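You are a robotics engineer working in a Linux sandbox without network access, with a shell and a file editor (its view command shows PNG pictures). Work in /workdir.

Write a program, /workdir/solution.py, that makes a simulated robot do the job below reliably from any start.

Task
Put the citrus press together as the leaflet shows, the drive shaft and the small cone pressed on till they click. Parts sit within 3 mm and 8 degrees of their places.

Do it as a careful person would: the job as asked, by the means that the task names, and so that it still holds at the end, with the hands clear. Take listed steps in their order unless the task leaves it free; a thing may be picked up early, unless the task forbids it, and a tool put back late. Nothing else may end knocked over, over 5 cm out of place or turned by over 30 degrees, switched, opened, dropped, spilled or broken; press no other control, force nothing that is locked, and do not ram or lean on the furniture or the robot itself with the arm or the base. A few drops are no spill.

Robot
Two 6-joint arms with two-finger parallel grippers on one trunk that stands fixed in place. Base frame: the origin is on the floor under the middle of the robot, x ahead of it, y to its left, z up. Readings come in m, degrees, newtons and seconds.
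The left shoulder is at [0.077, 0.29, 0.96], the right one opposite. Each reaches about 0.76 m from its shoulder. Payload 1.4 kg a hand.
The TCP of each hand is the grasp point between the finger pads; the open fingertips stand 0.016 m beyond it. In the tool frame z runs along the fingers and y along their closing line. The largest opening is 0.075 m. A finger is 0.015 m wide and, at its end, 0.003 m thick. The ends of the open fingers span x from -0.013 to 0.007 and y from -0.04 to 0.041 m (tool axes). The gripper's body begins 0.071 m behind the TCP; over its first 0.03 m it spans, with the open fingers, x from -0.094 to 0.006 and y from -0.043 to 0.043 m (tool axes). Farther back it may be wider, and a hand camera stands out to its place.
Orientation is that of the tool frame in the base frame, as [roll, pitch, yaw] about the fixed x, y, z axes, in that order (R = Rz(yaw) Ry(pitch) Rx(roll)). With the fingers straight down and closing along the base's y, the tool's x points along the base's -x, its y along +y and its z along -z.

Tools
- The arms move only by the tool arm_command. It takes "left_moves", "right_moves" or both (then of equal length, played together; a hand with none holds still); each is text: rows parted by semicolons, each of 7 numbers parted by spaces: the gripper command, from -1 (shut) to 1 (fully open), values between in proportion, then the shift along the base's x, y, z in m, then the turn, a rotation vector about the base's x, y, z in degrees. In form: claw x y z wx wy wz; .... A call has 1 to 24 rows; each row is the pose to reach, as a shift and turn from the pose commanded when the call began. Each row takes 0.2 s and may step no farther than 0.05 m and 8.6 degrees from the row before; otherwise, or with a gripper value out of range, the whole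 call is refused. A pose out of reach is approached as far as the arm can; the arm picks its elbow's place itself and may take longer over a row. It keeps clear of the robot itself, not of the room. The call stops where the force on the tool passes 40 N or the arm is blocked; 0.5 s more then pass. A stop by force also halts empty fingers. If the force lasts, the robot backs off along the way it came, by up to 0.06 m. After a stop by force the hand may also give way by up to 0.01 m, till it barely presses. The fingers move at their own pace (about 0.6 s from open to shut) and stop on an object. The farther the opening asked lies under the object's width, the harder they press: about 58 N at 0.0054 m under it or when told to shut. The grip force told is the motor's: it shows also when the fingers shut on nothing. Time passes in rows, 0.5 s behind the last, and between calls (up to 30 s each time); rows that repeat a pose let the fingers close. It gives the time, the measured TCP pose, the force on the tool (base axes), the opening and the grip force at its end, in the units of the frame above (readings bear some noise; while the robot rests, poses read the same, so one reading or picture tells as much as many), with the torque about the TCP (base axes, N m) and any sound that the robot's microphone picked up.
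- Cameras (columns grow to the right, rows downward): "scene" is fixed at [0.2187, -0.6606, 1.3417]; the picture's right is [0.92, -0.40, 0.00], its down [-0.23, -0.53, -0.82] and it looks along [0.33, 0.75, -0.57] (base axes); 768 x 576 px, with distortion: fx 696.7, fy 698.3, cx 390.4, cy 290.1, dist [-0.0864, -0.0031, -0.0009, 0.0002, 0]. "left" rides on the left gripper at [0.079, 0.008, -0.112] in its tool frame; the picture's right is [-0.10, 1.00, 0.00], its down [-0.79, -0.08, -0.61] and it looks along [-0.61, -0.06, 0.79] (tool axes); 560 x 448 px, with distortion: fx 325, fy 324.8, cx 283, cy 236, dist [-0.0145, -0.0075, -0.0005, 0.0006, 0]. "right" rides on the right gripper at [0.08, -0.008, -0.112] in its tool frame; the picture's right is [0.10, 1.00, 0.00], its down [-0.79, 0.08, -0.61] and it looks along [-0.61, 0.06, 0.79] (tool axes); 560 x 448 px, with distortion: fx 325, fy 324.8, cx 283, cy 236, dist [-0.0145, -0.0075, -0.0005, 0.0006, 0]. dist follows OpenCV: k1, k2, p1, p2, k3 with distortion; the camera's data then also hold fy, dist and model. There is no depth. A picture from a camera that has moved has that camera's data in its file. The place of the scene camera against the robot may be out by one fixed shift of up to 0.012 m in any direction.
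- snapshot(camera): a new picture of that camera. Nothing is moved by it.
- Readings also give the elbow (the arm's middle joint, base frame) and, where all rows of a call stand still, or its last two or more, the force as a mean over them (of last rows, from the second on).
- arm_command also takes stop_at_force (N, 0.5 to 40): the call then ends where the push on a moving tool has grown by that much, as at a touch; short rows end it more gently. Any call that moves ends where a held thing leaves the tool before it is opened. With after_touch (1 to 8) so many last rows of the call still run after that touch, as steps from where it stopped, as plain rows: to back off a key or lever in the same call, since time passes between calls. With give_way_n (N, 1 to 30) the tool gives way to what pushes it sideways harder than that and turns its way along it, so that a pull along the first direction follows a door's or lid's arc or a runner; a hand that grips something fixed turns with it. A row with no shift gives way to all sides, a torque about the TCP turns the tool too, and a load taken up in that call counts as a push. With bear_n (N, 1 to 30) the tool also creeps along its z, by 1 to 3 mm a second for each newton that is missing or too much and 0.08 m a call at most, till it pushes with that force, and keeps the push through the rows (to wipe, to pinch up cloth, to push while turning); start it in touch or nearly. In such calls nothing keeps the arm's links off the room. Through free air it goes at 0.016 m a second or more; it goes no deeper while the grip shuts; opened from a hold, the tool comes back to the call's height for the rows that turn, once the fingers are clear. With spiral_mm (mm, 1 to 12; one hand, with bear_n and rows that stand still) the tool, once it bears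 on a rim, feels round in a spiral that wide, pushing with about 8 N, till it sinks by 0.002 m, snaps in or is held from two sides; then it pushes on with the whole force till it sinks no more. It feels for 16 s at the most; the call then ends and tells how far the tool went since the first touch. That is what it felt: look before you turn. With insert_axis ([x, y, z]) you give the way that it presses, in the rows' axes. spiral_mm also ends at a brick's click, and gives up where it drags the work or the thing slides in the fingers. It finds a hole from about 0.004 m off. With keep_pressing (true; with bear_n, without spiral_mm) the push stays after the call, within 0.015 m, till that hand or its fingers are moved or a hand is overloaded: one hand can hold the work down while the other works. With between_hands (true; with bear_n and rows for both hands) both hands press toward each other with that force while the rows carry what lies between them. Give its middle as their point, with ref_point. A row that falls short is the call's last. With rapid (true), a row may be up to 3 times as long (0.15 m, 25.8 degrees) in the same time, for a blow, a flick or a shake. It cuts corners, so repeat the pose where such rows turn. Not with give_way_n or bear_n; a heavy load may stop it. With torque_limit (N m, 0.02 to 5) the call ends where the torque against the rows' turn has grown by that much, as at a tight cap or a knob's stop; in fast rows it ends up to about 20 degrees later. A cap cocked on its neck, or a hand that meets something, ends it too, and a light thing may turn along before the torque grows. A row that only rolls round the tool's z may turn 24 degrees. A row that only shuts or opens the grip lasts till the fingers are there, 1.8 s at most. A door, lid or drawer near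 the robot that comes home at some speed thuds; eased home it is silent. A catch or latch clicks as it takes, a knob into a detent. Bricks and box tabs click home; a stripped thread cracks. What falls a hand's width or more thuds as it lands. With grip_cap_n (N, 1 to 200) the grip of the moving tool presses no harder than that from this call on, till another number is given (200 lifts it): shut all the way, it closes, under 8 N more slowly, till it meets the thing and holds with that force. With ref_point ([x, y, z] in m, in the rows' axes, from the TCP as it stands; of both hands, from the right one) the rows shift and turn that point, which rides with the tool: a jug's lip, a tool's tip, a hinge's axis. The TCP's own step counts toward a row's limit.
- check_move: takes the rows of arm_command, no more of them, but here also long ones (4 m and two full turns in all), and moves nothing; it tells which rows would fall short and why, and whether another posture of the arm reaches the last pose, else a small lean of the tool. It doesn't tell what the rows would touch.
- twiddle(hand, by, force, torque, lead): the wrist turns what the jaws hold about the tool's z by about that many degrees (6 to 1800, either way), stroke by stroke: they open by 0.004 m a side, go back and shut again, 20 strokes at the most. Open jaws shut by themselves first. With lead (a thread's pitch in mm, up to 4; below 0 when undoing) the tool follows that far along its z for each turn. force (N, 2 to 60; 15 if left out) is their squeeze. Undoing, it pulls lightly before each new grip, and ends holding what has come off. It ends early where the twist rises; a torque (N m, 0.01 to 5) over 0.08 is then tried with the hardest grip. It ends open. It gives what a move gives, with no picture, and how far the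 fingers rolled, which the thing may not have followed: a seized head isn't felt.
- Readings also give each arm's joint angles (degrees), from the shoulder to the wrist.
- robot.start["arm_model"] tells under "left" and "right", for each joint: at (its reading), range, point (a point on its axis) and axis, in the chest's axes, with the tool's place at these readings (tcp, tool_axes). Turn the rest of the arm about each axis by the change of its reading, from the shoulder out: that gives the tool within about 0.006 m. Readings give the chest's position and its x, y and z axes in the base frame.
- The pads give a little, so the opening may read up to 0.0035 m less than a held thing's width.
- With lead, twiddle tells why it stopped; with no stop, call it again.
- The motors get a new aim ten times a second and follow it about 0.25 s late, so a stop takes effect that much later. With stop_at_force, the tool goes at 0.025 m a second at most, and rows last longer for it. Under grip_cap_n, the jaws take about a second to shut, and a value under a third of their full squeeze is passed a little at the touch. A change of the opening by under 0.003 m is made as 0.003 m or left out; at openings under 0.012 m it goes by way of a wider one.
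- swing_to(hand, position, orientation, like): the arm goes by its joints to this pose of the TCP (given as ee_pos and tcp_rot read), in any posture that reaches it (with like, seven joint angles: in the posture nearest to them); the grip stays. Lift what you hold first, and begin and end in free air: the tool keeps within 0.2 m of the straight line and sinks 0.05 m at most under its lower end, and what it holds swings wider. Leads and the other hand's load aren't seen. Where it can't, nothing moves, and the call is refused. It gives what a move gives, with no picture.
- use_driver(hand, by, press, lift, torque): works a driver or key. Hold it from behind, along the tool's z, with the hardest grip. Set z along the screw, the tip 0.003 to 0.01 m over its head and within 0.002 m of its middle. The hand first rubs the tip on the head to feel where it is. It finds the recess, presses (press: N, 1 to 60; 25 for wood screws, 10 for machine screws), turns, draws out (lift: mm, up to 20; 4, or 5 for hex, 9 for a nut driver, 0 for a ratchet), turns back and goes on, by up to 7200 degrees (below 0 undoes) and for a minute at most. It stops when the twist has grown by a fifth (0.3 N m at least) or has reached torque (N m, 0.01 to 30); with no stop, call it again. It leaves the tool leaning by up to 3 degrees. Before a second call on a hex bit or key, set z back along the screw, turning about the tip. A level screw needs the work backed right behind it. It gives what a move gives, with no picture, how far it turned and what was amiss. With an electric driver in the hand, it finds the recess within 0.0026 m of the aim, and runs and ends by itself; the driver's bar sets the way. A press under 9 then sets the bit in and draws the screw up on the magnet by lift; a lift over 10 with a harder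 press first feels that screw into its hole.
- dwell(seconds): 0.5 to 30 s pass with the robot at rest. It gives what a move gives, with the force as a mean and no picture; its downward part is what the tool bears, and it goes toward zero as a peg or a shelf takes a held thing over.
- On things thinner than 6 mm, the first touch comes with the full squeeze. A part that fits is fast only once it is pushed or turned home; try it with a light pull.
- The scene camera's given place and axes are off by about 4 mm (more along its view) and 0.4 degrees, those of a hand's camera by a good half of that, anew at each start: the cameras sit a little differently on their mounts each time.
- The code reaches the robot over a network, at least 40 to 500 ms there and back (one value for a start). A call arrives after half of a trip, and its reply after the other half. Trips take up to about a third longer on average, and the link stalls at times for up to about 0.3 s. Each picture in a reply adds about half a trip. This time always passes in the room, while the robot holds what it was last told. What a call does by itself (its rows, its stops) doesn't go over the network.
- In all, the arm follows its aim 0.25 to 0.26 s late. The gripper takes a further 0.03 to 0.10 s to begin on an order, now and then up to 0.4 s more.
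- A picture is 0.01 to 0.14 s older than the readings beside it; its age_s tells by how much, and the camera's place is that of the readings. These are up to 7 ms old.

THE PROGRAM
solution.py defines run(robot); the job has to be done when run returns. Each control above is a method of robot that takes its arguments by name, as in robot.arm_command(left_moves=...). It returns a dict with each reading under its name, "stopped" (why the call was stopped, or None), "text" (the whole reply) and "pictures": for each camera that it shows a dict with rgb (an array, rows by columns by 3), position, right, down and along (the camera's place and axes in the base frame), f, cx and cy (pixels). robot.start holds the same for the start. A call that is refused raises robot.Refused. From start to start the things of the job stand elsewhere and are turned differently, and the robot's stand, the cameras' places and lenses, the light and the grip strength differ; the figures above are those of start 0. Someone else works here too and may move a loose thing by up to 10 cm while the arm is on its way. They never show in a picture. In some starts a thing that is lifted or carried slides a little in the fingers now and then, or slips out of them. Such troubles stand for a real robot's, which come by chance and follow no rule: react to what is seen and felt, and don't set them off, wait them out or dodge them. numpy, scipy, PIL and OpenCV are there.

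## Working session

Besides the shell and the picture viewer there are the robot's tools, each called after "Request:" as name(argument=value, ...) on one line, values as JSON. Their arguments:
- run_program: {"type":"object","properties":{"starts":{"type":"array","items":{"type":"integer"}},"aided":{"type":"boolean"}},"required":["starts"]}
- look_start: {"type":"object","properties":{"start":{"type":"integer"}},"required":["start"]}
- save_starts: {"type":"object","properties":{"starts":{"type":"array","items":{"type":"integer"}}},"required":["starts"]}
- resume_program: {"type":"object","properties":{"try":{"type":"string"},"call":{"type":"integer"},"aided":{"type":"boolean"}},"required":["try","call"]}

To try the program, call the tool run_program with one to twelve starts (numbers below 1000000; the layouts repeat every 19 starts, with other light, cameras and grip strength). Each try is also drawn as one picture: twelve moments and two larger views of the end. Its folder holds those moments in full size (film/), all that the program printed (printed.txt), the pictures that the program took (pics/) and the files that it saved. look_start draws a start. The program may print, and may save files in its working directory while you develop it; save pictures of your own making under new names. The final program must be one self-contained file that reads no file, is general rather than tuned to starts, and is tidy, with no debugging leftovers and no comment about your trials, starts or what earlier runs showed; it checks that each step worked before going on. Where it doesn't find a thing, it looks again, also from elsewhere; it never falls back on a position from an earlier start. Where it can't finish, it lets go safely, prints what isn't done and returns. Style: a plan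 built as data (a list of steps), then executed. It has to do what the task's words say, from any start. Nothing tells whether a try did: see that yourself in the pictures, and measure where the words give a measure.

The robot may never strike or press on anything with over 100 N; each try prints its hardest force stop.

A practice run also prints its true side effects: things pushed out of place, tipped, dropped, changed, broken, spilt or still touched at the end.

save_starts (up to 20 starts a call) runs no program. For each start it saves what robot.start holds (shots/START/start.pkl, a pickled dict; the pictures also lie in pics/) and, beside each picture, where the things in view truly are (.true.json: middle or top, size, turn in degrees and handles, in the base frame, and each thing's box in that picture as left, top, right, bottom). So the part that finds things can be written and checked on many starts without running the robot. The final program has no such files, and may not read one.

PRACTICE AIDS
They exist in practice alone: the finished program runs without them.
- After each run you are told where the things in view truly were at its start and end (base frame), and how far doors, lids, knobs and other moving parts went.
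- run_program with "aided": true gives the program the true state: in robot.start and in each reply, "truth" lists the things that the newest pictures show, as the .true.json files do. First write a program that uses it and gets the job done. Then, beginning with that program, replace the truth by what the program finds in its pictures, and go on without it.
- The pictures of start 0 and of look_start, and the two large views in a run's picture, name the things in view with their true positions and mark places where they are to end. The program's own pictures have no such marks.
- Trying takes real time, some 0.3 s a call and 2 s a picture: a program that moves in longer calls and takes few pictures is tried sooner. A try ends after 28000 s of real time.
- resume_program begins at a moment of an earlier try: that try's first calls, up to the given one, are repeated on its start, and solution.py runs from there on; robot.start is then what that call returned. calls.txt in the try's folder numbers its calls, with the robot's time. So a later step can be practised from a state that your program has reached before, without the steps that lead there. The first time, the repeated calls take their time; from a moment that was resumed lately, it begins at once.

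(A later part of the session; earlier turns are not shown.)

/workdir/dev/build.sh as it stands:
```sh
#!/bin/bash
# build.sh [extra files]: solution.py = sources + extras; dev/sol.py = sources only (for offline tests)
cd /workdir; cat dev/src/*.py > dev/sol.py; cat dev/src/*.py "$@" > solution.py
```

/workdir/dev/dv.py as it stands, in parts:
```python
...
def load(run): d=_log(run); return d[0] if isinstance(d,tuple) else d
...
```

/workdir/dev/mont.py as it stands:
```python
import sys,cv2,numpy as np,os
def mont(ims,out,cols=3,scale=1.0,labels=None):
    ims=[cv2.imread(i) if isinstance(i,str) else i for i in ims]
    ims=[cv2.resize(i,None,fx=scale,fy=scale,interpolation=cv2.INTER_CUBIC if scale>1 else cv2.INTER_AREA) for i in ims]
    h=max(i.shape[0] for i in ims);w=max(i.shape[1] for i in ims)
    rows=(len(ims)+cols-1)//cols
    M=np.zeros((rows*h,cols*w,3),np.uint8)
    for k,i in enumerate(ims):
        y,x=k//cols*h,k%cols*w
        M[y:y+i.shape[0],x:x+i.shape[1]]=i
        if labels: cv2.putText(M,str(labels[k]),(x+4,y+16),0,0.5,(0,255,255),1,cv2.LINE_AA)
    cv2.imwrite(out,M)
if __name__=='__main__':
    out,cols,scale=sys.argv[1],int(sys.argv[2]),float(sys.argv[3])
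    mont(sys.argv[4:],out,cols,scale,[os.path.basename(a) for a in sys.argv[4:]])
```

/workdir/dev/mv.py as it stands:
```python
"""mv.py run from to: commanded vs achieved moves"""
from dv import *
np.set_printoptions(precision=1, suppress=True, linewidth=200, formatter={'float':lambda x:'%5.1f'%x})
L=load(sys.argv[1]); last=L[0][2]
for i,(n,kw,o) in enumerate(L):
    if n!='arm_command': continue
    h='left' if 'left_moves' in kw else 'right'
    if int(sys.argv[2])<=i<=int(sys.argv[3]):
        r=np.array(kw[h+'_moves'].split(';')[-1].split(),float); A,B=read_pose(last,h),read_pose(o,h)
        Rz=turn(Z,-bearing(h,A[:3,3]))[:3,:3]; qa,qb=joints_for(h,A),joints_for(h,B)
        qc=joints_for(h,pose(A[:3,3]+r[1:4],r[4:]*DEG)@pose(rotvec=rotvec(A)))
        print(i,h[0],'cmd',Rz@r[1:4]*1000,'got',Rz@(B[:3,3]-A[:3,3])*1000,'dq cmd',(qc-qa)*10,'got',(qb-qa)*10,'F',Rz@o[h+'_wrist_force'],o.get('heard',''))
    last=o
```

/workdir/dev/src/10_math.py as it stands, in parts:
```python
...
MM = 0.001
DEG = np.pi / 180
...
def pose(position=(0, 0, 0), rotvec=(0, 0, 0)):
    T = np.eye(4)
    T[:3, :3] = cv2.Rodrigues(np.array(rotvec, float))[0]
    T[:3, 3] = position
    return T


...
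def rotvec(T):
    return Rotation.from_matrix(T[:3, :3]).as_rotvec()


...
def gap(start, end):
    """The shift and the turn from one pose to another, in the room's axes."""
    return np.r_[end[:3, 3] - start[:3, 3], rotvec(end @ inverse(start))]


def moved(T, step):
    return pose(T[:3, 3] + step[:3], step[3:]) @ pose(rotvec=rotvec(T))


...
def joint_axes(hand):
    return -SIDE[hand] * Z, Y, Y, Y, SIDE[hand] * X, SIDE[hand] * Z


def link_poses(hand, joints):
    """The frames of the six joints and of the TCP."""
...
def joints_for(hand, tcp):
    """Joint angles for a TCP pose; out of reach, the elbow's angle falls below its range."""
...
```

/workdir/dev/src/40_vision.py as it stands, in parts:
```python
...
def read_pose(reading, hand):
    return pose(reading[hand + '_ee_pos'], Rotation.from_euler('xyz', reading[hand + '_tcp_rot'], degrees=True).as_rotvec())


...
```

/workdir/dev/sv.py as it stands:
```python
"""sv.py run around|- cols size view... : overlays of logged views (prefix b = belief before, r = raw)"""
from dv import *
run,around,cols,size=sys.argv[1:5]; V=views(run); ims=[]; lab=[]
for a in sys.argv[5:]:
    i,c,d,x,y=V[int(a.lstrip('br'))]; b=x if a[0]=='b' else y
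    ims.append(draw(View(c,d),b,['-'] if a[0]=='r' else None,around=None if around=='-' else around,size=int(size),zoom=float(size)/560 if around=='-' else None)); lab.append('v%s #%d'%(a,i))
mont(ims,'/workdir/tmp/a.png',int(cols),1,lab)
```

```bash
cd /workdir; dev/build.sh dev/hook.py; python dev/mv.py 010_start0 40 52; python dev/mv.py 010_start0 276 293; python dev/mv.py 010_start0 86 100;  python dev/sv.py 010_start0 - 3 460 r47 r48 b48 r57 r58 b58
```

```text
40 r cmd [ -0.5   0.3  -1.5] got [  0.3   0.3  -0.2] dq cmd [ -0.3   2.2  -1.6   1.9  -2.0  -0.1] got [  0.2  -0.2   1.2  -2.0  -0.5  -0.6] F [  1.9   0.4   1.3] 
41 r cmd [ -0.7   0.1  -4.9] got [  0.2   0.1  -3.9] dq cmd [ -0.4   4.3   2.1  -3.2  -1.8   0.3] got [  0.4   7.1  -5.8   2.7   1.0   1.0] F [  0.7  -0.7   1.0] 
42 r cmd [ -0.8   0.0  -4.4] got [  0.2  -0.5  -4.4] dq cmd [ -0.6   1.2   7.7  -8.1  -2.4  -0.3] got [ -0.8   1.2   8.7 -11.8  -1.1   0.2] F [  1.8   0.2   0.2] 
43 r cmd [  0.0   0.0   0.0] got [  0.2  -0.4  -3.2] dq cmd [  0.0  -0.0   0.0  -0.0   0.0   0.0] got [ -0.6  -1.4  11.6 -14.2  -0.6  -0.3] F [  0.2   0.2   6.2] 
44 r cmd [  0.0   0.0   0.0] got [  0.2  -0.4  -1.1] dq cmd [  0.0  -0.0   0.0  -0.0   0.0  -0.0] got [ -0.5  -1.9   7.2  -8.3  -0.5  -0.3] F [ -3.2  -0.5  11.5] 
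45 r cmd [  0.0   0.0   0.0] got [  0.2   0.4  -0.7] dq cmd [  0.0  -0.0  -0.0   0.0   0.0   0.0] got [  0.0  -1.0   4.3  -5.2  -1.1   0.1] F [ -9.8  -0.8  16.0] 
46 r cmd [  0.0   0.0   0.0] got [  1.6   0.1  -1.6] dq cmd [  0.0  -0.0   0.0  -0.0   0.0   0.0] got [ -0.3   1.7   2.1  -7.7  -1.5  -0.1] F [-14.6   0.3  22.2] snap
47 r cmd [ -2.2  -0.1  35.6] got [ -0.1  -0.3   1.2] dq cmd [ -0.2 -27.2 -31.5  58.7  -0.1  -0.1] got [ -0.7  -4.0   6.0  -4.9  -1.6  -0.4] F [  0.7  -1.2   9.5] 
48 r cmd [  0.3  -0.2  16.1] got [ -0.1   0.0   0.2] dq cmd [ -0.3  -9.8 -19.2  29.0  -0.2  -0.2] got [  0.3  -0.5   0.4   0.0   0.6  -0.6] F [ -4.2  -1.0   3.8] 
49 r cmd [ -0.8  -0.2   6.5] got [  0.1  -0.1   0.2] dq cmd [ -0.2  -6.7  -2.4   9.1  -0.1  -0.2] got [ -0.1   0.0  -0.5   0.5  -0.1  -0.1] F [ -1.7   0.1   3.2] 
50 r cmd [ -0.3   0.0   5.4] got [ -0.1   0.1   0.1] dq cmd [  0.0  -4.6  -4.0   8.6   0.0   0.0] got [  0.2   0.8  -2.1   2.3   0.2   0.1] F [ -2.7  -0.2   0.3] 
51 r cmd [  0.0   0.0   0.0] got [ -3.0  -0.0  -1.4] dq cmd [  0.0   0.0   0.0   0.0   0.0   0.0] got [ -0.6   0.8  -1.3   8.6  -1.6   0.8] F [ -2.8   1.3   0.3] 
52 r cmd [  0.7  -0.0  93.0] got [ -5.7   2.4  81.0] dq cmd [ -0.0 -21.4 -173.2 194.5  -0.0  -0.0] got [  2.4 -21.4 -152.1 191.4   1.1   2.1] F [ -0.9   0.6  -1.0] 
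276 r cmd [ -0.5   0.1  -2.0] got [  1.0   0.0  -0.8] dq cmd [  0.2  -0.3   4.7  -3.4   0.9   1.1] got [ -0.3  -3.3  10.0 -11.8  -1.7  -0.7] F [  2.2  -0.9   1.0] 
277 r cmd [ -1.1   0.0  -4.8] got [  0.0   0.1  -0.5] dq cmd [  0.4   2.0   5.5  -3.5   1.9   1.5] got [  0.2  -2.6   6.6  -6.6   1.3   5.0] F [  2.5  -0.1   1.3] 
278 r cmd [ -1.1   0.0  -4.8] got [ -0.5   0.4  -4.0] dq cmd [  0.3   3.6   2.0  -0.1   1.1  -1.5] got [  0.1   0.1   8.8  -8.0  -1.3  -1.1] F [  1.0   0.6   0.9] 
279 r cmd [ -0.8  -0.2  -2.8] got [ -0.3   0.1  -4.5] dq cmd [  0.3   3.7  -2.5   3.8   1.9  -0.8] got [  0.2   9.1  -9.2   7.3   0.4  -0.2] F [  2.4  -0.2   0.1] 
280 r cmd [  0.0   0.0   0.0] got [  1.4  -0.2  -1.8] dq cmd [  0.0   0.0   0.0   0.0   0.0   0.0] got [ -0.8  -5.1  17.0 -20.2  -2.6   0.1] F [  1.3  -0.7   4.9] 
281 r cmd [  0.0   0.0   0.0] got [  1.0  -0.1  -1.9] dq cmd [  0.0   0.0   0.0   0.0   0.0   0.0] got [ -2.0  -5.7  19.3 -22.6  -6.2   4.0] F [ -2.0  -2.3  10.5] 
282 r cmd [  0.0   0.0   0.0] got [ 10.8   0.7   0.0] dq cmd [  0.0   0.0   0.0   0.0  -0.0   0.0] got [ -3.2  -3.6  24.3 -57.5 -16.6   7.7] F [ -6.5  -1.7  13.6] 
283 r cmd [  0.0   0.0   0.0] got [ 29.8  17.8  -0.7] dq cmd [  0.0   0.0   0.0  -0.0   0.0   0.0] got [  9.4  18.3  16.1 -120.8 -36.8  13.4] F [ -4.6   0.9  16.0] 
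284 r cmd [  0.0   0.0   0.0] got [ 24.5  15.3  -7.5] dq cmd [  0.0   0.0   0.0   0.0   0.0  -0.0] got [  9.4  34.9  -4.3 -99.8 -23.8  24.6] F [ -6.1   1.8  22.7] snap
285 r cmd [ -1.0   0.6  32.6] got [ -3.9   1.8   0.4] dq cmd [  0.4 -23.0 -31.9  54.7   0.4   0.3] got [  2.4  -8.0   8.6   7.8   4.1  -5.9] F [  0.8   2.4  14.7] 
286 r cmd [  0.2   0.5  25.0] got [ -7.8  -1.5   3.0] dq cmd [  0.5 -15.2 -29.3  44.2   0.4   0.4] got [  1.3 -11.8  -1.7  39.1  10.9 -17.9] F [  6.1   2.2   8.5] 
287 r cmd [  1.2   0.4  14.5] got [ -5.1  -3.1   1.4] dq cmd [  0.6  -5.0 -23.9  28.7   0.5   0.4] got [ -0.5  -4.5  -7.7  31.5  10.2  -7.7] F [  1.4   2.3   8.0] 
288 r cmd [  0.3   0.5  13.6] got [ -7.5  -7.0   2.4] dq cmd [  0.5  -6.7 -18.8  25.3   0.4   0.4] got [ -4.5  -6.0  -9.4  39.7  10.9  -1.7] F [  1.3   2.2   8.5] 
289 r cmd [  0.3   0.4  14.5] got [ -9.8  -7.4   1.8] dq cmd [  0.5  -6.0 -22.0  27.7   0.4   0.4] got [ -4.7  -6.5  -9.1  44.8  12.4  -1.9] F [ -0.7   0.3   6.5] 
290 r cmd [ -0.1   0.1  11.1] got [ -2.3  -0.9   0.3] dq cmd [  0.1  -4.9 -16.3  21.1   0.0   0.0] got [ -0.1   1.4  -8.8  17.4   2.9  -5.6] F [ -0.1  -0.4   3.8] 
291 r cmd [  0.0   0.0   0.0] got [-16.8 -13.4 -21.4] dq cmd [  0.0  -0.0   0.0  -0.0   0.0   0.0] got [ -2.7   3.4  12.2  36.2  42.1 -13.0] F [  0.7  -0.4   2.8] 
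292 r cmd [ -0.1   0.0  82.1] got [-17.2  -0.7  61.4] dq cmd [  0.0   2.3 -191.7 189.3   0.0   0.0] got [ -0.6  -2.1 -154.9 204.6   6.0   1.6] F [ -3.2   0.5  -0.2] 
86 r cmd [  0.1  -0.7  -0.0] got [  0.1  -1.1   0.0] dq cmd [ -0.8   0.2  -0.4  -0.0  -0.7  -0.7] got [ -1.4  -0.1   0.2  -0.4  -1.2  -0.4] F [ -0.5   0.0   0.5] 
87 r cmd [  0.0   0.3  -5.0] got [  0.6   1.3  -2.9] dq cmd [  0.4   0.7  10.1 -10.7   0.3  -0.2] got [  1.1  -0.9   8.9 -10.2  -0.6  -0.1] F [  9.6  -0.3   1.2] 
88 r cmd [ -0.3  -0.1  -5.0] got [  0.5  -0.8  -3.6] dq cmd [  0.1   1.5   7.9  -8.2   0.6  -0.1] got [ -0.7   5.6  -3.0  -0.5   0.3  -0.4] F [ -0.7   0.2   0.8] 
89 r cmd [ -0.6   0.1  -2.0] got [  0.2  -0.4  -0.7] dq cmd [  0.3  -1.9   8.0  -6.1   0.5   0.1] got [ -0.3   0.8   0.2  -0.8   0.3   0.6] F [ -0.3  -0.4   0.6] 
90 r cmd [ -0.7   0.2 -10.0] got [  0.8  -0.4 -13.0] dq cmd [  0.4  -0.5  23.7 -23.2   0.3  -0.2] got [ -0.5   0.0  30.9 -35.1  -0.5  -0.8] F [  2.0  -0.3   0.5] 
91 r cmd [ -1.2   0.4  -9.9] got [  0.6  -0.1  -8.0] dq cmd [  0.6   2.8  16.4 -16.7   0.6   0.3] got [ -0.2   0.9  17.7 -21.6  -0.0   0.4] F [  0.9   0.1   0.3] 
92 r cmd [ -1.6   0.5  -9.8] got [  0.3  -0.1  -6.0] dq cmd [  0.7   4.8  12.0 -12.4   0.6   0.1] got [  1.0   0.7  13.3 -16.4   4.0   0.6] F [ -1.6  -0.7  -0.3] 
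93 r cmd [  1.5  -0.7 -10.2] got [  0.3  -0.3 -11.2] dq cmd [ -0.5   4.4  16.7 -26.2   0.6  -0.0] got [ -0.5   9.1   7.8 -15.0  -0.6  -0.2] F [  0.9  -0.7   0.5] 
94 r cmd [  1.2  -0.5 -10.1] got [  0.0  -0.7 -11.2] dq cmd [ -0.4   6.5  12.0 -21.4   0.2  -0.1] got [ -0.5   8.3   9.7 -16.9   0.6  -0.3] F [  1.9  -0.3   0.8] 
95 r cmd [ -1.9   1.2  -5.8] got [  0.4   0.4  -6.1] dq cmd [  0.7   2.4   7.5  -6.0  -1.8   0.0] got [  0.4   0.9  13.9 -18.8   0.5   0.8] F [  1.4  -0.8   1.3] 
96 r cmd [  1.5  -0.8  -5.1] got [ -0.0   0.2  -4.4] dq cmd [ -0.5   4.0   5.8 -13.9   1.0   0.1] got [  0.0   5.2  -0.5  -2.9  -0.9  -0.6] F [  1.5  -1.2   0.5] 
97 r cmd [  0.0   0.0   0.0] got [  0.6  -0.1  -6.4] dq cmd [  0.0  -0.0   0.0  -0.0   0.0   0.0] got [ -0.0   5.7   4.3 -10.9   0.7   0.7] F [ -0.2   0.2   4.2] 
98 r cmd [ -0.2  -0.0   5.8] got [ -0.1   0.1   0.2] dq cmd [ -0.0  -5.2  -3.7   8.8  -0.0  -0.0] got [  0.1  -0.3   0.1   0.2   0.1   0.1] F [ -1.0  -0.1   1.5] 
99 r cmd [  0.0   0.0   0.0] got [ -0.0  -1.8  -0.3] dq cmd [  0.0   0.0   0.0   0.0   0.0   0.0] got [ -1.2  -1.6   4.5  -4.7   1.7  -1.2] F [  1.2  -0.4   3.1] 
100 r cmd [ -0.1  -0.0 116.3] got [ -5.4   4.5 107.9] dq cmd [ -0.0 -22.0 -224.6 246.6  -0.0  -0.0] got [  4.1 -34.0 -186.2 230.2  -1.2   2.0] F [ -2.6   0.9   0.5] 
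```

View /workdir/tmp/a.png

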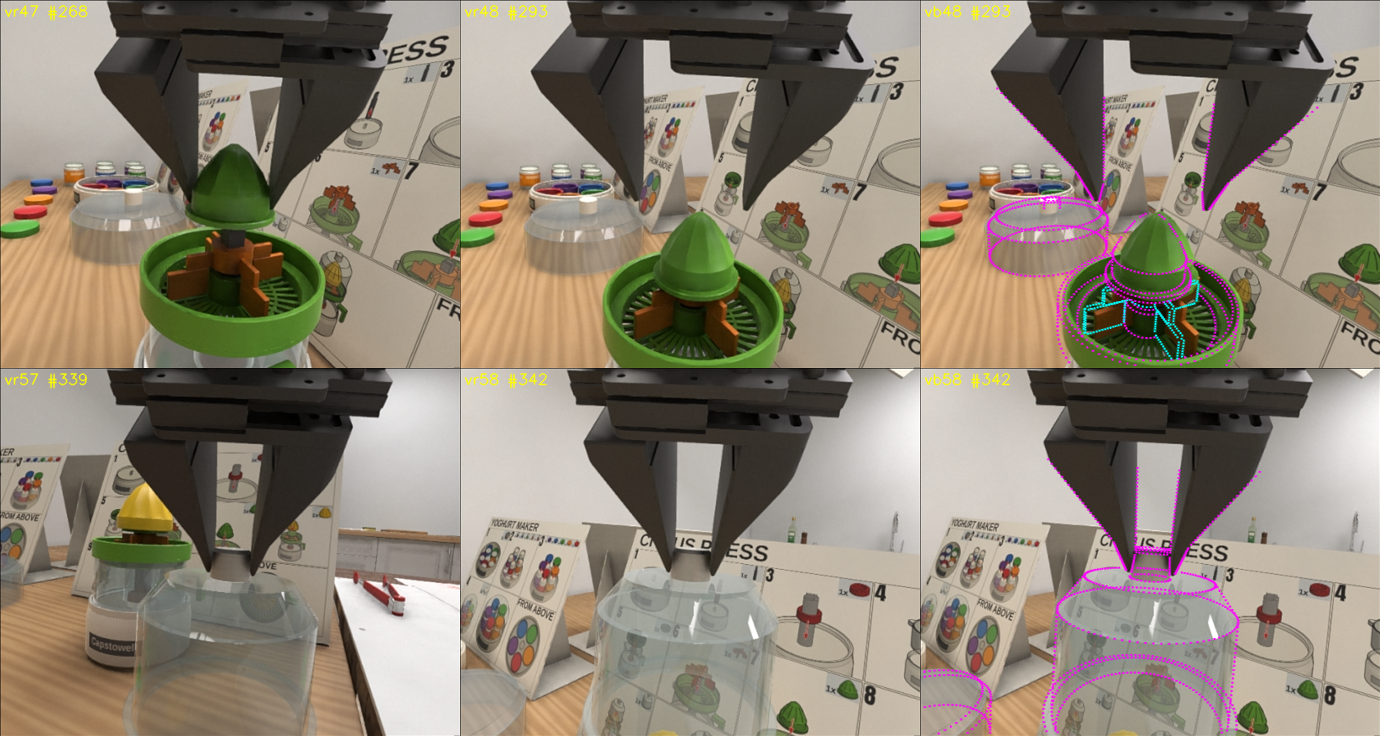

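```bash
cd /workdir; cat > tmp/k1.py <<'E'
import sys; sys.path.insert(0,'dev')
from dv import *
def jac(h,q):
    links=link_poses(h,q); ax=np.array([T[:3,:3]@a for T,a in zip(links,joint_axes(h))]); p=links[-1][:3,3]
    return np.c_[np.cross(ax,p-np.array([T[:3,3] for T in links[:6]])),ax]
for run in sys.argv[1:]:
    L=load(run); last=L[0][2]; D={'left':[], 'right':[]}
    for i,(n,kw,o) in enumerate(L):
        if n!='arm_command': continue
        h='left' if 'left_moves' in kw else 'right'
        r=np.array(kw[h+'_moves'].split(';')[-1].split(),float); A,B=read_pose(last,h),read_pose(o,h)
        if 'bear_n' not in kw and np.abs(r[1:4]).max()<0.04 and np.abs(r[4:]).max()<5 and abs(o[h+'_grip_width']-last[h+'_grip_width'])<.001:
            qa,qb=joints_for(h,A),joints_for(h,B); qc=joints_for(h,pose(A[:3,3]+r[1:4],r[4:]*DEG)@pose(rotvec=rotvec(A)))
            ta=jac(h,qa)@np.r_[last[h+'_wrist_force'],last[h+'_ft_torque']]; tb=jac(h,qb)@np.r_[o[h+'_wrist_force'],o[h+'_ft_torque']]
            D[h].append(np.r_[i,(qc-qb)*DEG,tb-ta])
        last=o
    for h in D:
        d=np.array(D[h]); 
        if len(d)<10: continue
        e,t=d[:,1:7],d[:,7:]
        print(run,h,len(d),'k',-(e*t).sum(0)/(e*e).sum(0),'corr',np.array([np.corrcoef(e[:,j],t[:,j])[0,1] for j in range(6)]))
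        big=d[np.abs(t[:,1])>1.5]
        for r in big[:12]: print('   ',int(r[0]),'e',(r[1:7]/DEG).round(2),'t',r[7:].round(2),'k',(-r[7:]/r[1:7]).round(0))
E
python tmp/k1.py 010_start0 010_start2 009 006; python - <<'E'
import sys; sys.path.insert(0,'/workdir/dev')
from dv import *
L=load('010_start0')
for i in (46,47,283): print(L[i][2]['text'])
E
```

```text
010_start0 left 20 k [183.2293  20.3367  15.7802  73.2316  -5.3888  -3.2216] corr [-0.411  -0.1012 -0.086  -0.3701  0.0687  0.058 ]
    111 e [ 0.07 -0.36  0.6  -0.51  0.14 -0.22] t [-0.41  1.56  1.59  0.95  0.14 -0.1 ] k [ 315.  251. -153.  107.  -60.  -25.]
010_start0 right 183 k [29.4665 81.0593 13.8666  6.6106  5.7182  4.824 ] corr [-0.1087 -0.4843 -0.1484 -0.1188 -0.1392 -0.2264]
    40 e [-0.05  0.24 -0.28  0.38 -0.16  0.05] t [ 0.35 -1.98 -2.47 -1.62 -0.14 -0.  ] k [ 394.  465. -513.  242.  -51.    1.]
    47 e [ 0.05 -2.32 -3.75  6.36  0.15  0.03] t [-0.79  5.13  0.09 -2.08  0.34 -0.18] k [ 838.  127.    1.   19. -129.  327.]
    48 e [-0.05 -0.93 -1.96  2.89 -0.07  0.04] t [ 0.04  3.65  3.14  1.44 -0.04  0.11] k [  40.  224.   92.  -28.  -32. -145.]
    50 e [-0.02 -0.54 -0.19  0.63 -0.02 -0.01] t [-0.23  1.51  1.02  0.25  0.08  0.01] k [-875.  160.  305.  -23.  302.   80.]
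    73 e [-0.15 -0.05  1.03 -0.79 -0.01  0.14] t [-0.04  1.72  2.05  1.5   0.03  0.  ] k [ -14. 1981. -114.  109.  211.   -2.]
    98 e [-0.02 -0.49 -0.38  0.86 -0.01 -0.01] t [-0.16  1.71  1.19  0.48  0.08 -0.08] k [-573.  201.  181.  -32.  553. -350.]
    242 e [-0.02 -0.39 -0.71  1.1  -0.01 -0.01] t [-0.04  2.9   2.26  0.91  0.09 -0.01] k [-135.  429.  183.  -48.  512.  -56.]
    269 e [-0.19  0.68 -0.    0.11 -0.25  0.13] t [ 1.17  1.95  3.55  3.03 -0.46  0.44] k [  358.  -163. 41704. -1543.  -104.  -190.]
    285 e [-0.2  -1.5  -4.05  4.69 -0.37  0.62] t [ 0.15  3.68  0.92 -0.64  0.42 -0.23] k [ 42. 141.  13.   8.  64.  21.]
    286 e [-0.08 -0.33 -2.76  0.51 -1.05  1.82] t [-0.06  2.92  0.74 -0.48  0.39 -0.4 ] k [-43. 500.  15.  54.  21.  12.]
    325 e [ 0.02 -0.21 -0.73  0.83  0.    0.02] t [ 0.68  1.62  1.39  0.62 -0.2   0.04] k [-2086.   452.   109.   -42.  2688.  -120.]
    549 e [-0.02 -0.91 -0.32  1.23  0.06  0.06] t [ 0.19  1.53  0.93  0.27 -0.02  0.01] k [509.  96. 169. -13.  16. -13.]
010_start2 left 15 k [ 55.3828  32.7136  45.9144 -14.7775  -9.4605   2.2921] corr [-0.2576 -0.418  -0.4285  0.2593  0.2177 -0.1449]
    116 e [-0.21  0.16  0.79 -0.61 -0.33 -0.08] t [ 0.56 -1.65 -2.75 -2.   -0.16  0.16] k [ 151.  598.  200. -188.  -28.  121.]
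010_start2 right 197 k [-16.1647  75.0987  53.7036  -3.2153   4.572   -1.688 ] corr [ 0.0708 -0.5069 -0.349   0.0411 -0.0948  0.0531]
    40 e [ 0.02 -0.89 -1.05  1.63  0.05 -0.06] t [-0.74  2.6   2.73  1.09  0.19 -0.2 ] k [2560.  167.  149.  -38. -198. -189.]
    58 e [-0.13 -2.21 -2.83  5.1  -0.1  -0.11] t [-1.13  5.67  3.   -0.03  0.23 -0.1 ] k [-491.  147.   61.    0.  139.  -56.]
    91 e [ 0.02  0.02  0.03  0.02 -0.05  0.  ] t [ 0.67 -1.57 -3.62 -2.15 -0.26  0.04] k [-1677.  4453.  8084.  5319.  -283. -3593.]
    180 e [ 0.01 -0.4  -0.75  1.15  0.    0.01] t [ 0.04  1.52  1.6   0.59 -0.11 -0.07] k [-290.  220.  122.  -29. 5068.  497.]
    218 e [ 0.08 -0.7  -0.4   0.69  0.25  0.17] t [0.01 1.73 1.66 0.52 0.07 0.02] k [ -6. 141. 238. -43. -16.  -6.]
    232 e [ 0.    0.08 -0.2   0.04  0.13  0.14] t [-0.38  1.67  3.28  2.68  0.07 -0.17] k [ 7337. -1190.   917. -3602.   -30.    67.]
    257 e [-0.04 -0.35 -0.92  1.18 -0.05 -0.02] t [-0.84  1.83  1.56  0.45  0.28 -0.02] k [-1148.   297.    98.   -22.   333.   -36.]
    297 e [-0.03 -1.85 -0.27  1.2  -0.02 -0.08] t [ 0.52  2.01  0.6  -0.43 -0.18  0.07] k [ 898.   62.  128.   21. -671.   46.]
    315 e [-0.07 -0.37 -0.05  0.05 -0.38 -0.36] t [-0.88 -1.55 -3.03 -2.17  0.32 -0.07] k [ -716.  -240. -3599.  2566.    49.   -11.]
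    331 e [ 0.09 -0.31 -1.1   1.32  0.07  0.18] t [ 0.19  2.48  2.19  0.81 -0.13  0.02] k [-122.  455.  114.  -35.  104.   -6.]
    351 e [-0.01 -0.19  0.17 -0.04 -0.02 -0.03] t [-1.   -2.05 -2.53 -1.72  0.43 -0.14] k [-5689.  -620.   863. -2259.  1203.  -243.]
    370 e [ 0.06 -0.21 -2.25  1.96 -0.01  0.07] t [ 0.24  3.93  4.58  2.21 -0.03  0.04] k [-216. 1097.  116.  -65. -290.  -28.]
009 left 46 k [-29.993   64.5435   5.7362  24.8292  -5.7321 -10.9375] corr [ 0.0629 -0.3422 -0.0286 -0.137   0.0888  0.135 ]
    142 e [-0.05 -0.02 -0.73  0.22 -0.15 -0.12] t [-0.86  1.64  2.74  2.36  0.02 -0.42] k [-977. 5726.  216. -623.    8. -202.]
    144 e [ 0.05  0.46 -0.07  0.04 -0.1  -0.13] t [ 1.11 -1.85 -2.98 -2.45 -0.15  0.46] k [-1372.   233. -2304.  3155.   -87.   197.]
    158 e [ 0.06 -0.67 -0.06 -0.12  0.56  0.63] t [ 0.67  2.25  3.24  2.59 -0.13  0.25] k [-603.  191. 2884. 1254.   13.  -23.]
    159 e [ 0.04 -0.04 -0.13  0.29  0.1  -0.02] t [-2.25 -2.12 -4.8  -4.51  0.69 -0.65] k [ 3053. -2726. -2096.   904.  -382. -1524.]
    201 e [ 0.   -0.43 -0.75  1.17  0.    0.  ] t [-0.26  1.9   1.28  0.35  0.1   0.06] k [ 81068.    253.     99.    -17. -65609. -18241.]
009 right 253 k [-15.8677  55.1756  21.8869  11.6321   3.6431  -1.7226] corr [ 0.1006 -0.4309 -0.1147 -0.1038 -0.0975  0.0778]
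    132 e [-0.05 -0.65 -0.67  1.22 -0.13 -0.03] t [-0.26  1.53  0.93  0.23  0.11 -0.01] k [-327.  136.   80.  -11.   49.  -19.]
    252 e [-0.22 -0.01  0.1  -0.03 -0.07 -0.26] t [-0.17 -1.57 -2.59 -1.6   0.04 -0.05] k [   -44. -13274.   1544.  -2770.     36.    -10.]
    281 e [-0.06 -0.55 -0.7   1.15 -0.01 -0.06] t [ 0.09  1.97  1.73  0.51 -0.02  0.01] k [  90.  205.  141.  -25. -111.    6.]
    327 e [ 0.04  0.43  0.15 -0.25  0.01  0.33] t [ 0.26 -1.76 -1.87 -0.79 -0.12 -0.01] k [-408.  236.  708. -178.  568.    2.]
    374 e [ 0.    0.39  0.12 -0.2   0.05  0.18] t [-0.3  -1.58 -2.04 -1.06  0.05 -0.14] k [8371.  232.  958. -300.  -58.   46.]
    380 e [ 0.15  0.73  0.71 -1.06  0.43  0.32] t [-0.5  -1.78 -1.48 -0.35  0.12  0.01] k [186. 140. 120. -19. -17.  -1.]
    388 e [-0.01 -0.59 -0.54  0.77 -0.    0.08] t [ 0.33  1.56  1.04  0.07 -0.11  0.01] k [ 2797.   151.   110.    -5. -5749.   -11.]
    427 e [-0.01  0.02  0.66 -0.32 -0.05 -0.07] t [ 0.14 -1.55 -1.31 -0.43 -0.06 -0.01] k [1439. 5382.  114.  -76.  -75.   -4.]
    430 e [-0.08 -0.41 -0.84  1.05 -0.04 -0.07] t [-0.01  1.72  1.68  0.65 -0.04 -0.03] k [ -8. 239. 114. -35. -58. -23.]
    462 e [-0.16 -0.01 -0.21  0.15 -0.11  0.06] t [-0.25  1.55  2.48  1.85  0.09 -0.01] k [  -91. 10099.   683.  -700.    46.     6.]
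    463 e [ 0.13  0.09 -0.13  0.06  0.23  0.15] t [ 0.34 -2.26 -4.34 -3.47 -0.1   0.01] k [ -144.  1523. -1900.  3169.    24.    -3.]
    482 e [-0.16 -0.1   0.23 -0.12  0.05  0.04] t [-0.07 -1.99 -4.26 -3.17  0.   -0.08] k [  -24. -1122.  1075. -1519.    -2.   111.]
006 right 24 k [  8.9151  27.5827 194.3471 -53.9405   1.4467   9.2146] corr [-0.0565 -0.1879 -0.4714  0.2424 -0.0464 -0.2972]
    30 e [-0.22 -0.12  0.4  -0.36 -0.18 -0.15] t [-0.17 -1.95 -2.86 -1.65  0.15  0.17] k [ -45. -933.  407. -265.   48.   66.]
t: 96.8
left_ee_pos: [0.2516, 0.4502, 0.9693]
left_tcp_rot: [-179.9, 9.8, -150.4]
left_wrist_force: [0.0, 0.9, 0.2]
left_mean force: [0.46, 0.35, 0.18]
left_ft_torque: [0.03, -0.03, -0.02]
left_grip_width: 0.0749
left_gripper_force: 0.1
left_joint angles: [-37.7, -5.7, 0.0, 111.5, 64.5, 88.5, -8.0]
left_elbow: [0.0551, 0.296, 1.223]
right_ee_pos: [0.593, -0.0705, 0.8211]
right_tcp_rot: [178.9, 33.7, -152.5]
right_wrist_force: [-13.5, -5.5, 22.2]
right_mean force: [-11.08, -5.48, 20.95]
right_ft_torque: [-0.09, 0.12, 0.03]
right_grip_width: 0.0166
right_gripper_force: 58.0
right_joint angles: [22.5, 56.3, 0.0, 61.5, 28.8, 86.1, -4.2]
right_elbow: [0.2809, -0.208, 1.1069]
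right joints allow a turn about the tool's z of: [120.0, -110.0]
chest position: [-0.0006, -0.0001, 0.96]
chest axes: [[1.0, 0.0, 0.0008], [0.0, 1.0, 0.0001], [-0.0008, -0.0001, 1.0]]
heard: snap
t: 98.4
left_ee_pos: [0.2516, 0.4502, 0.9693]
left_tcp_rot: [-179.9, 9.8, -150.4]
left_wrist_force: [0.6, -0.7, 0.0]
left_ft_torque: [0.02, 0.03, -0.02]
left_grip_width: 0.0749
left_gripper_force: 0.1
left_joint angles: [-37.7, -5.7, 0.0, 111.5, 64.5, 88.5, -8.0]
left_elbow: [0.0551, 0.296, 1.223]
right_ee_pos: [0.593, -0.0708, 0.8223]
right_tcp_rot: [178.8, 34.0, -152.5]
right_wrist_force: [1.1, -0.8, 9.5]
right_ft_torque: [-0.16, 0.24, 0.09]
right_grip_width: 0.0166
right_gripper_force: 57.8
right_joint angles: [22.4, 55.9, 0.0, 62.0, 28.3, 86.0, -4.2]
right_elbow: [0.2809, -0.209, 1.1081]
right joints allow a turn about the tool's z of: [120.0, -110.0]
chest position: [-0.0002, 0.0, 0.96]
chest axes: [[1.0, 0.0, 0.0003], [0.0, 1.0, 0.0], [-0.0003, 0.0, 1.0]]
t: 479.6
left_ee_pos: [0.2499, 0.4497, 0.9691]
left_tcp_rot: [-179.9, 10.2, -150.3]
left_wrist_force: [0.2, 0.3, -0.3]
left_mean force: [-0.37, -0.27, -0.25]
left_ft_torque: [0.01, -0.01, 0.01]
left_grip_width: 0.0525
left_gripper_force: 0.1
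left_joint angles: [-37.9, -6.5, 0.0, 112.3, 64.1, 88.5, -8.1]
left_elbow: [0.052, 0.2942, 1.2219]
right_ee_pos: [0.6214, -0.0384, 0.8774]
right_tcp_rot: [179.5, 53.2, -120.2]
right_wrist_force: [-4.6, -1.0, 16.0]
right_mean force: [-5.4, -2.72, 16.24]
right_ft_torque: [0.14, 0.38, 0.07]
right_grip_width: 0.0403
right_gripper_force: 57.6
right_joint angles: [18.3, 55.0, 0.0, 59.5, 20.8, 57.5, -28.0]
right_elbow: [0.284, -0.226, 1.112]
right joints allow a turn about the tool's z of: [150.0, -80.0]
chest position: [-0.0003, -0.0001, 0.9598]
chest axes: [[1.0, 0.0, 0.0004], [0.0, 1.0, 0.0], [-0.0004, 0.0, 1.0]]
```

```bash
cd /workdir; cat > tmp/k2.py <<'E'
import sys; sys.path.insert(0,'dev')
from dv import *
np.set_printoptions(precision=1, suppress=True, linewidth=200, formatter={'float':lambda x:'%6.2f'%x})
def jac(h,q):
    links=link_poses(h,q); ax=np.array([T[:3,:3]@a for T,a in zip(links,joint_axes(h))]); p=links[-1][:3,3]
    return np.c_[np.cross(ax,p-np.array([T[:3,3] for T in links[:6]])),ax]
L=load(sys.argv[1]); a,b=int(sys.argv[2]),int(sys.argv[3]); h=sys.argv[4]
def step(i):
    r=np.array(L[i][1][h+'_moves'].split(';')[-1].split(),float); return np.r_[r[1:4],r[4:]*DEG]
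if a<b:
    C=read_pose(L[a][2],h)
    for i in range(a+1,b+1):
        n,kw,o=L[i]
        if h+'_moves' not in kw: continue
        C=moved(C,step(i)); B=read_pose(o,h); q=joints_for(h,B)
        print(i,'gap',gap(B,C)/(MM,MM,MM,DEG,DEG,DEG),'e',joints_for(h,C)-q,'tau',-jac(h,q)@np.r_[o[h+'_wrist_force'],o[h+'_ft_torque']],kw.get('bear_n',''))
else:
    C=read_pose(L[a][2],h)
    for i in range(a,b-1,-1):
        n,kw,o=L[i]
        if h+'_moves' not in kw: continue
        B=read_pose(o,h); q=joints_for(h,B)
        print(i,'gap',gap(B,C)/(MM,MM,MM,DEG,DEG,DEG),'e',joints_for(h,C)-q,'tau',-jac(h,q)@np.r_[o[h+'_wrist_force'],o[h+'_ft_torque']],kw.get('bear_n',''))
        s=step(i); C=pose(C[:3,3]-s[:3],-s[3:])@pose(rotvec=rotvec(C))
E
python tmp/k2.py 010_start0 0 60 right; echo; python tmp/k2.py 010_start0 55 46 right;  echo; python tmp/k2.py 010_start0 295 284 right
```

```text
1 gap [ -0.60   0.50   0.40   0.26  -0.15   0.05] e [ -0.19  -0.14   0.03   0.15  -0.33  -0.18] tau [ -0.02   0.25   0.55   0.21  -0.01   0.02] 
5 gap [  1.89   0.91  -1.36   0.32   0.07   0.31] e [ -0.05   0.81  -1.09   0.41  -0.41  -0.30] tau [ -0.42  -1.45  -2.88  -2.51   0.06  -0.38] 
7 gap [ -0.31  -0.89  -3.17  -0.14   0.04  -0.25] e [  0.01   0.09   0.53  -0.44   0.18   0.20] tau [ -0.02  -0.00   0.32   0.27   0.01  -0.01] 
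9 gap [  1.06  -1.91  -2.74  -0.39  -0.09  -0.29] e [ -0.10   0.21   0.21  -0.17   0.36   0.00] tau [ -0.24   0.31   0.04  -0.12   0.06   0.05] 
10 gap [  0.80  -1.35  -1.60  -0.20   0.03   0.05] e [ -0.14   0.10   0.16  -0.13  -0.01  -0.22] tau [  0.75  -0.36  -0.56  -0.38  -0.19   0.05] 
11 gap [ -0.04  -1.41  -2.36  -0.24   0.36   0.24] e [ -0.17   0.25  -0.03   0.13  -0.33  -0.28] tau [ -0.63   0.49  -0.26  -0.43   0.11  -0.04] 
13 gap [  0.12   0.02  -1.01  -0.05  -0.06   0.27] e [ -0.01   0.10   0.08  -0.24  -0.07  -0.28] tau [  0.20   0.05  -0.33  -0.32  -0.12   0.03] 
14 gap [ -0.11  -0.36   0.24  -0.10   0.08  -0.16] e [ -0.00   0.01  -0.13   0.28   0.07   0.14] tau [ -0.04   0.27   0.43   0.28   0.02  -0.05] 
15 gap [ -0.05   0.22   1.79  -0.12   0.01  -0.19] e [  0.06  -0.06  -0.37   0.57   0.18   0.18] tau [ -0.04  -0.21  -0.15  -0.05   0.00   0.03] 
16 gap [  0.74   0.88   3.24   0.04  -0.20  -0.17] e [  0.05  -0.17  -0.42   0.47   0.22   0.13] tau [  0.09  -0.25  -0.45  -0.31  -0.01   0.06] 
17 gap [  0.44   0.98   2.54   0.09  -0.28  -0.27] e [  0.11  -0.17  -0.21   0.19   0.33   0.25] tau [  0.32  -0.28  -0.31  -0.14  -0.08   0.01] 
18 gap [  1.41   2.82   6.93   0.64  -0.51  -0.19] e [  0.09  -0.59  -0.33   0.15   0.15   0.25] tau [ -0.23  -0.78  -0.50  -0.14   0.10  -0.03] 
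19 gap [  1.16   2.22   5.30   0.56  -0.34  -0.14] e [  0.04  -0.42  -0.29   0.11   0.03   0.19] tau [ -0.08   0.30   0.61   0.42   0.07  -0.03] 
20 gap [  1.52   2.10   6.68   0.76  -0.35  -0.02] e [ -0.05  -0.65  -0.15  -0.01  -0.17   0.06] tau [  0.49  -0.95  -0.05   0.35  -0.07   0.02] 
21 gap [  0.62   1.34   5.53   0.52  -0.35  -0.03] e [  0.03  -0.64   0.06  -0.03  -0.00   0.07] tau [  0.02  -0.54  -0.30  -0.05   0.03  -0.02] 
22 gap [  0.34   0.87   4.99   0.26  -0.22   0.03] e [  0.03  -0.49  -0.18   0.33   0.02  -0.00] tau [  0.07  -0.63  -0.29  -0.02  -0.04   0.02] 
23 gap [  0.40   1.45   5.49   0.49  -0.43  -0.02] e [  0.08  -0.62   0.05  -0.07   0.09   0.07] tau [  0.65   0.03   0.39   0.33  -0.22   0.06] 
25 gap [  0.69   1.96   4.97   0.39  -0.26  -0.02] e [  0.07  -0.22  -0.61   0.39   0.02   0.09] tau [ -0.13  -0.63  -0.75  -0.43   0.05   0.03] 
26 gap [  0.07   1.68  -1.36   0.15   0.06   0.10] e [  0.11   0.28  -0.21  -0.08  -0.13   0.09] tau [  0.49   0.41   1.52   1.40  -0.15   0.01] 
27 gap [ -0.15   1.20  -2.69  -0.04   0.32   0.13] e [  0.09   0.58  -0.58   0.30  -0.09   0.01] tau [ -0.45  -0.60  -0.53  -0.28   0.11  -0.07] 
29 gap [  0.70   1.82  -0.72   0.13   0.07   0.22] e [  0.09   0.50  -0.78   0.29  -0.19  -0.04] tau [ -0.15  -0.99  -1.23  -0.83   0.03  -0.00] 
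30 gap [  0.51   1.33  -2.68   0.15  -0.12   0.17] e [  0.07   0.23   0.24  -0.64  -0.13  -0.03] tau [  0.34   0.39   0.11  -0.10  -0.06   0.02] 
31 gap [ -0.08   0.82  -2.39   0.16  -0.20   0.17] e [  0.05  -0.10   0.83  -0.97  -0.12  -0.07] tau [  0.34   0.30   0.54   0.42  -0.10   0.04] 
33 gap [ -0.57   2.03   3.45   0.05  -0.04   0.21] e [  0.20  -0.16  -0.48   0.59  -0.03   0.01] tau [  0.05   0.03   0.58   0.57   0.01   0.05] 
34 gap [  0.48   1.93   2.28   0.05  -0.26   0.08] e [  0.18  -0.03  -0.37   0.14   0.10   0.05] tau [ -0.17  -0.54  -0.51  -0.27   0.10   0.03] 
35 gap [  0.39   1.63   0.60   0.07  -0.36   0.02] e [  0.17  -0.14   0.26  -0.48   0.14   0.09] tau [  0.24  -0.41  -0.71  -0.55  -0.05   0.02] 
36 gap [ -0.31   1.02  -1.37   0.01  -0.28  -0.04] e [  0.15  -0.21   0.80  -0.86   0.19   0.11] tau [  0.89   0.04   0.19   0.18  -0.27   0.08] 
37 gap [  0.39   1.41   0.36   0.00  -0.51  -0.06] e [  0.19  -0.28   0.61  -0.81   0.29   0.11] tau [  0.04   0.42   0.46   0.27  -0.01   0.00] 
38 gap [ -0.88   1.11   0.51  -0.17   0.06  -0.07] e [  0.20  -0.02  -0.12   0.25   0.26   0.16] tau [  0.34   0.32   0.56   0.42  -0.08   0.03] 
39 gap [ -1.37   1.17  -1.03  -0.01   0.37   0.07] e [  0.13   0.19  -0.24   0.38  -0.09   0.12] tau [  0.12  -1.06  -1.55  -1.11  -0.06  -0.01] 
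40 gap [ -2.05   0.87  -2.36   0.00   0.76   0.06] e [  0.08   0.44  -0.52   0.77  -0.24   0.17] tau [ -0.23   0.92   0.92   0.51   0.08  -0.01] 
41 gap [ -2.81   0.52  -3.34   0.22   0.76   0.19] e [ -0.00   0.16   0.26   0.18  -0.52   0.10] tau [  0.40   0.60   0.48   0.20  -0.13   0.06] 
42 gap [ -3.94   0.64  -3.33   0.19   1.03   0.33] e [  0.02   0.17   0.15   0.56  -0.65   0.04] tau [ -0.10   0.29   0.51   0.37   0.01  -0.00] 
43 gap [ -4.34   0.94  -0.13   0.01   1.39   0.33] e [  0.08   0.31  -1.02   1.98  -0.59   0.07] tau [ -0.15   3.47   2.14   0.60   0.02   0.03] 6
44 gap [ -4.64   1.24   0.97  -0.13   1.65   0.33] e [  0.13   0.50  -1.74   2.81  -0.54   0.10] tau [  0.24   5.86   2.86   0.22  -0.06   0.06] 12
45 gap [ -4.64   0.84   1.67  -0.30   1.79   0.28] e [  0.12   0.60  -2.17   3.33  -0.43   0.09] tau [  0.44   7.39   2.44  -0.90  -0.05   0.01] 18
46 gap [ -6.04   0.14   3.27  -0.56   2.11   0.23] e [  0.15   0.43  -2.38   4.10  -0.29   0.09] tau [ -0.20  10.27   3.26  -1.29   0.21  -0.05] 24
47 gap [ -8.05  -0.55  37.68  -0.77   2.34   0.18] e [  0.21  -1.62  -6.57  10.64  -0.14   0.12] tau [  0.59   5.14   3.17   0.80  -0.13   0.13] 
48 gap [ -7.63  -0.66  53.62  -0.70   2.38   0.13] e [  0.16  -1.90  -9.69  14.04  -0.21   0.17] tau [  0.55   1.49   0.03  -0.64  -0.09   0.03] 
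49 gap [ -8.40  -1.05  59.88  -0.70   2.38   0.13] e [  0.15  -2.26 -10.44  15.15  -0.21   0.16] tau [ -0.09   1.49   0.53  -0.14   0.07   0.01] 
50 gap [ -8.59  -1.25  65.22  -0.65   2.29   0.13] e [  0.13  -2.48 -11.21  16.04  -0.23   0.15] tau [  0.14  -0.02  -0.49  -0.40  -0.01   0.00] 
51 gap [ -5.89  -0.05  66.62  -0.50   1.46   0.17] e [  0.20  -2.56 -11.08  15.18  -0.07   0.08] tau [ -0.77  -0.20  -0.68  -0.59   0.22  -0.05] 
52 gap [  0.93   0.30  78.67   0.18  -0.21   0.16] e [ -0.05   8.01 -32.82  24.55  -0.18  -0.14] tau [ -0.32  -0.62  -0.55  -0.31   0.07  -0.06] 
54 gap [  0.40  -0.36  76.83  -0.02   0.07  -0.13] e [ -0.06  -3.52 -14.62  18.21   0.04   0.06] tau [ -0.12   0.38   0.46   0.15   0.06  -0.02] 
55 gap [  0.40  -0.98  74.50  -0.24   0.37  -0.28] e [ -0.07 -12.38  -7.62  20.41   0.24   0.10] tau [ -0.29   0.24   0.31   0.15   0.15  -0.03] 
57 gap [  1.65  -0.07  75.53   0.04  -0.14  -0.08] e [ -0.07 -13.77  -5.86  19.48  -0.00   0.01] tau [ -0.09  -0.18  -0.73  -0.41   0.05  -0.03] 
58 gap [ -0.71  -0.47  74.50   0.15   0.13   0.12] e [ -0.18 -14.76  -4.56  19.42  -0.30  -0.17] tau [  0.29   0.31   0.28   0.10  -0.14   0.06] 
60 gap [ -0.46   0.33  74.57   0.10   0.01  -0.01] e [  0.03 -15.35  -3.92  19.26  -0.06   0.08] tau [ -0.41  -0.07  -0.07  -0.05   0.20  -0.06] 

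55 gap [  0.00   0.00   0.00  -0.00  -0.00   0.00] e [  0.00   0.00   0.00   0.00   0.00   0.00] tau [ -0.29   0.24   0.31   0.15   0.15  -0.03] 
54 gap [ -0.00   0.62   2.33   0.22  -0.30   0.15] e [  0.01  -0.41  -0.03   0.10  -0.19  -0.04] tau [ -0.12   0.38   0.46   0.15   0.06  -0.02] 
52 gap [  0.53   1.28   4.17   0.51  -0.51   0.44] e [ -0.02  -0.55   0.30  -0.40  -0.47  -0.25] tau [ -0.32  -0.62  -0.55  -0.31   0.07  -0.06] 
51 gap [ -6.29   0.93  -7.88  -0.17   1.17   0.45] e [  0.22   0.21   1.04  -0.10  -0.36  -0.03] tau [ -0.77  -0.20  -0.68  -0.59   0.22  -0.05] 
50 gap [ -8.99  -0.27  -9.28  -0.32   1.99   0.41] e [  0.16   0.28   0.92   0.76  -0.53   0.04] tau [  0.14  -0.02  -0.49  -0.40  -0.01   0.00] 
49 gap [ -8.80  -0.07 -14.62  -0.37   2.08   0.41] e [  0.18   0.86   1.03   0.17  -0.51   0.05] tau [ -0.09   1.49   0.53  -0.14   0.07   0.01] 
48 gap [ -8.03   0.32 -20.88  -0.37   2.08   0.41] e [  0.19   1.61   1.09  -0.64  -0.50   0.06] tau [  0.55   1.49   0.03  -0.64  -0.09   0.03] 
47 gap [ -8.45   0.43 -36.82  -0.45   2.04   0.46] e [  0.24   2.92   2.36  -3.22  -0.43   0.01] tau [  0.59   5.14   3.17   0.80  -0.13   0.13] 
46 gap [ -6.44   1.12 -71.23  -0.23   1.81   0.51] e [  0.18   6.79   3.18  -8.21  -0.58  -0.02] tau [ -0.20  10.27   3.26  -1.29   0.21  -0.05] 24

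295 gap [  0.00   0.00   0.00  -0.00  -0.00   0.00] e [  0.00   0.00   0.00   0.00   0.00   0.00] tau [  0.10   0.30   0.25   0.08  -0.02   0.02] 
294 gap [ -0.35   0.59   0.69   0.03   0.24  -0.33] e [  0.15   0.07  -0.31   0.43   0.19   0.47] tau [  0.36   0.31   0.68   0.38  -0.17   0.06] 
292 gap [ -0.75   1.96  -0.59   0.38   0.93  -0.10] e [  0.04   1.18  -2.17   1.54  -0.50   0.50] tau [ -0.21  -0.20  -0.64  -0.68   0.02  -0.11] 
291 gap [-16.12  -5.50 -21.27  -1.55   5.38  -0.58] e [ -0.02   1.74  -0.36   3.94   0.11   0.65] tau [  0.18   1.76   1.26   0.53   0.11   0.09] 
290 gap [-25.82 -24.70 -42.67  -6.91   8.43  -2.28] e [ -0.29   2.08   0.86   7.56   4.32  -0.65] tau [  0.26   2.54   1.71   0.76   0.51  -0.12] 
289 gap [-27.36 -26.50 -53.43  -7.63   8.98  -2.08] e [ -0.30   2.94   1.17   7.39   4.60  -1.21] tau [ -0.23   4.00   2.48   0.88   0.74  -0.14] 
288 gap [-33.11 -37.91 -66.09  -9.56  11.27  -3.27] e [ -0.82   3.27   1.77   9.41   5.81  -1.45] tau [ -1.42   5.30   3.61   1.45   1.06  -0.21] 
287 gap [-36.86 -48.04 -77.30 -11.21  13.14  -4.39] e [ -1.32   3.72   2.00  11.17   6.87  -1.67] tau [ -1.47   5.13   3.54   1.51   1.06  -0.24] 
286 gap [-40.97 -54.06 -90.36 -12.81  14.20  -4.68] e [ -1.44   4.28   2.71  11.86   7.86  -2.50] tau [ -1.35   5.93   4.90   2.49   0.91  -0.19] 
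285 gap [-47.23 -59.36 -112.38 -14.99  15.19  -4.24] e [ -1.37   5.67   3.51  12.24   8.92  -4.34] tau [ -1.41   8.85   5.65   2.01   1.30  -0.58] 
284 gap [-50.35 -59.49 -144.63 -15.70  15.51  -3.95] e [ -1.17   9.08   3.91   9.29   9.31  -4.97] tau [ -1.26  12.53   6.56   1.37   1.72  -0.81] 30
```

```bash
cd /workdir; tail -12 runs/010_start0/printed.txt | cut -c1-200; grep -h "DONE\|FAILED" runs/010_start2/printed.txt; ls -l --time-style=full-iso runs/010_start*/{solution.py,log.pkl,cp_survey*,film.png}; tail -3 runs/010_start2/calls.txt | cut -c1-200; cat dev/build.sh
```

```text
dust cover: the base is nowhere to be seen
#535 FAILED ? t 1291 real 2349
#537  v185 r covd 0.97(0.2)
#537   search r base False
#537    in hand [66.8  0.1 69.4] lean 49.0 w 20.2 f 58.3
#542  v186 r domy 0.73(8.7) covd 0.80(0.2)
#542   search r base False
#542    in hand [66.7 -0.  69.6] lean 48.9 w 20.2 f 57.7
#547   thread 3 True [0.8 2.3 0.4]
#548 r {'bear_n': 3} F [-0.2, -0.4, 3.2] w 0.0202 58.1 
#549   home [ 8.5 -1.   1.5]
Not done: dust cover
#62 DONE shad in base: [ 0.   0.4 48.8] tilt 0.4 head 90.0 t 141 real 193
#111 DONE rins in base: [-0.5  0.7 48.6] tilt 1.0 head 90.1 t 220 real 316
#183 DONE jugj in base: [-0.2  0.3 50. ] tilt 0.2 head 0.2 t 358 real 480
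#221 DONE strs in base: [ 0.1 -0.3 95.2] tilt 0.2 head 105.2 t 419 real 569
#260 DONE wipw in base: [ -0.    0.2 100.5] tilt 0.1 head -179.9 t 482 real 654
#301 DONE cons in base: [  0.1   0.2 128.5] tilt 1.5 head 89.8 t 558 real 778
#334 DONE conl in base: [ -0.1   0.3 131.4] tilt 1.0 head 75.3 t 613 real 861
#373 DONE covd in base: [  0.6   0.1 111. ] tilt 0.5 head 105.0 t 672 real 952
-rw-r--r-- 1 agent agent    104107 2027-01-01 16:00:51.349510063 +0000 runs/010_start0/cp_survey_5.pkl
-rw-r--r-- 1 agent agent   1247857 1970-01-01 00:00:00.000000000 +0000 runs/010_start0/film.png
-rw-r--r-- 1 agent agent 213489998 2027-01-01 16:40:36.781910795 +0000 runs/010_start0/log.pkl
-rw-r--r-- 1 agent agent     86939 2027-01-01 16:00:02.981706547 +0000 runs/010_start0/solution.py
-rw-r--r-- 1 agent agent    104098 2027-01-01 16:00:54.525532904 +0000 runs/010_start2/cp_survey_5.pkl
-rw-r--r-- 1 agent agent   1241061 1970-01-01 00:00:00.000000000 +0000 runs/010_start2/film.png
-rw-r--r-- 1 agent agent  62875345 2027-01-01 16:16:02.957848631 +0000 runs/010_start2/log.pkl
-rw-r--r-- 1 agent agent     86939 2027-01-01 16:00:05.951561862 +0000 runs/010_start2/solution.py
372 671.6 s arm_command
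373 671.8 s snapshot
374 676.7 s arm_command
#!/bin/bash
# build.sh [extra files]: solution.py = sources + extras; dev/sol.py = sources only (for offline tests)
cd /workdir; cat dev/src/*.py > dev/sol.py; cat dev/src/*.py "$@" > solution.py
```

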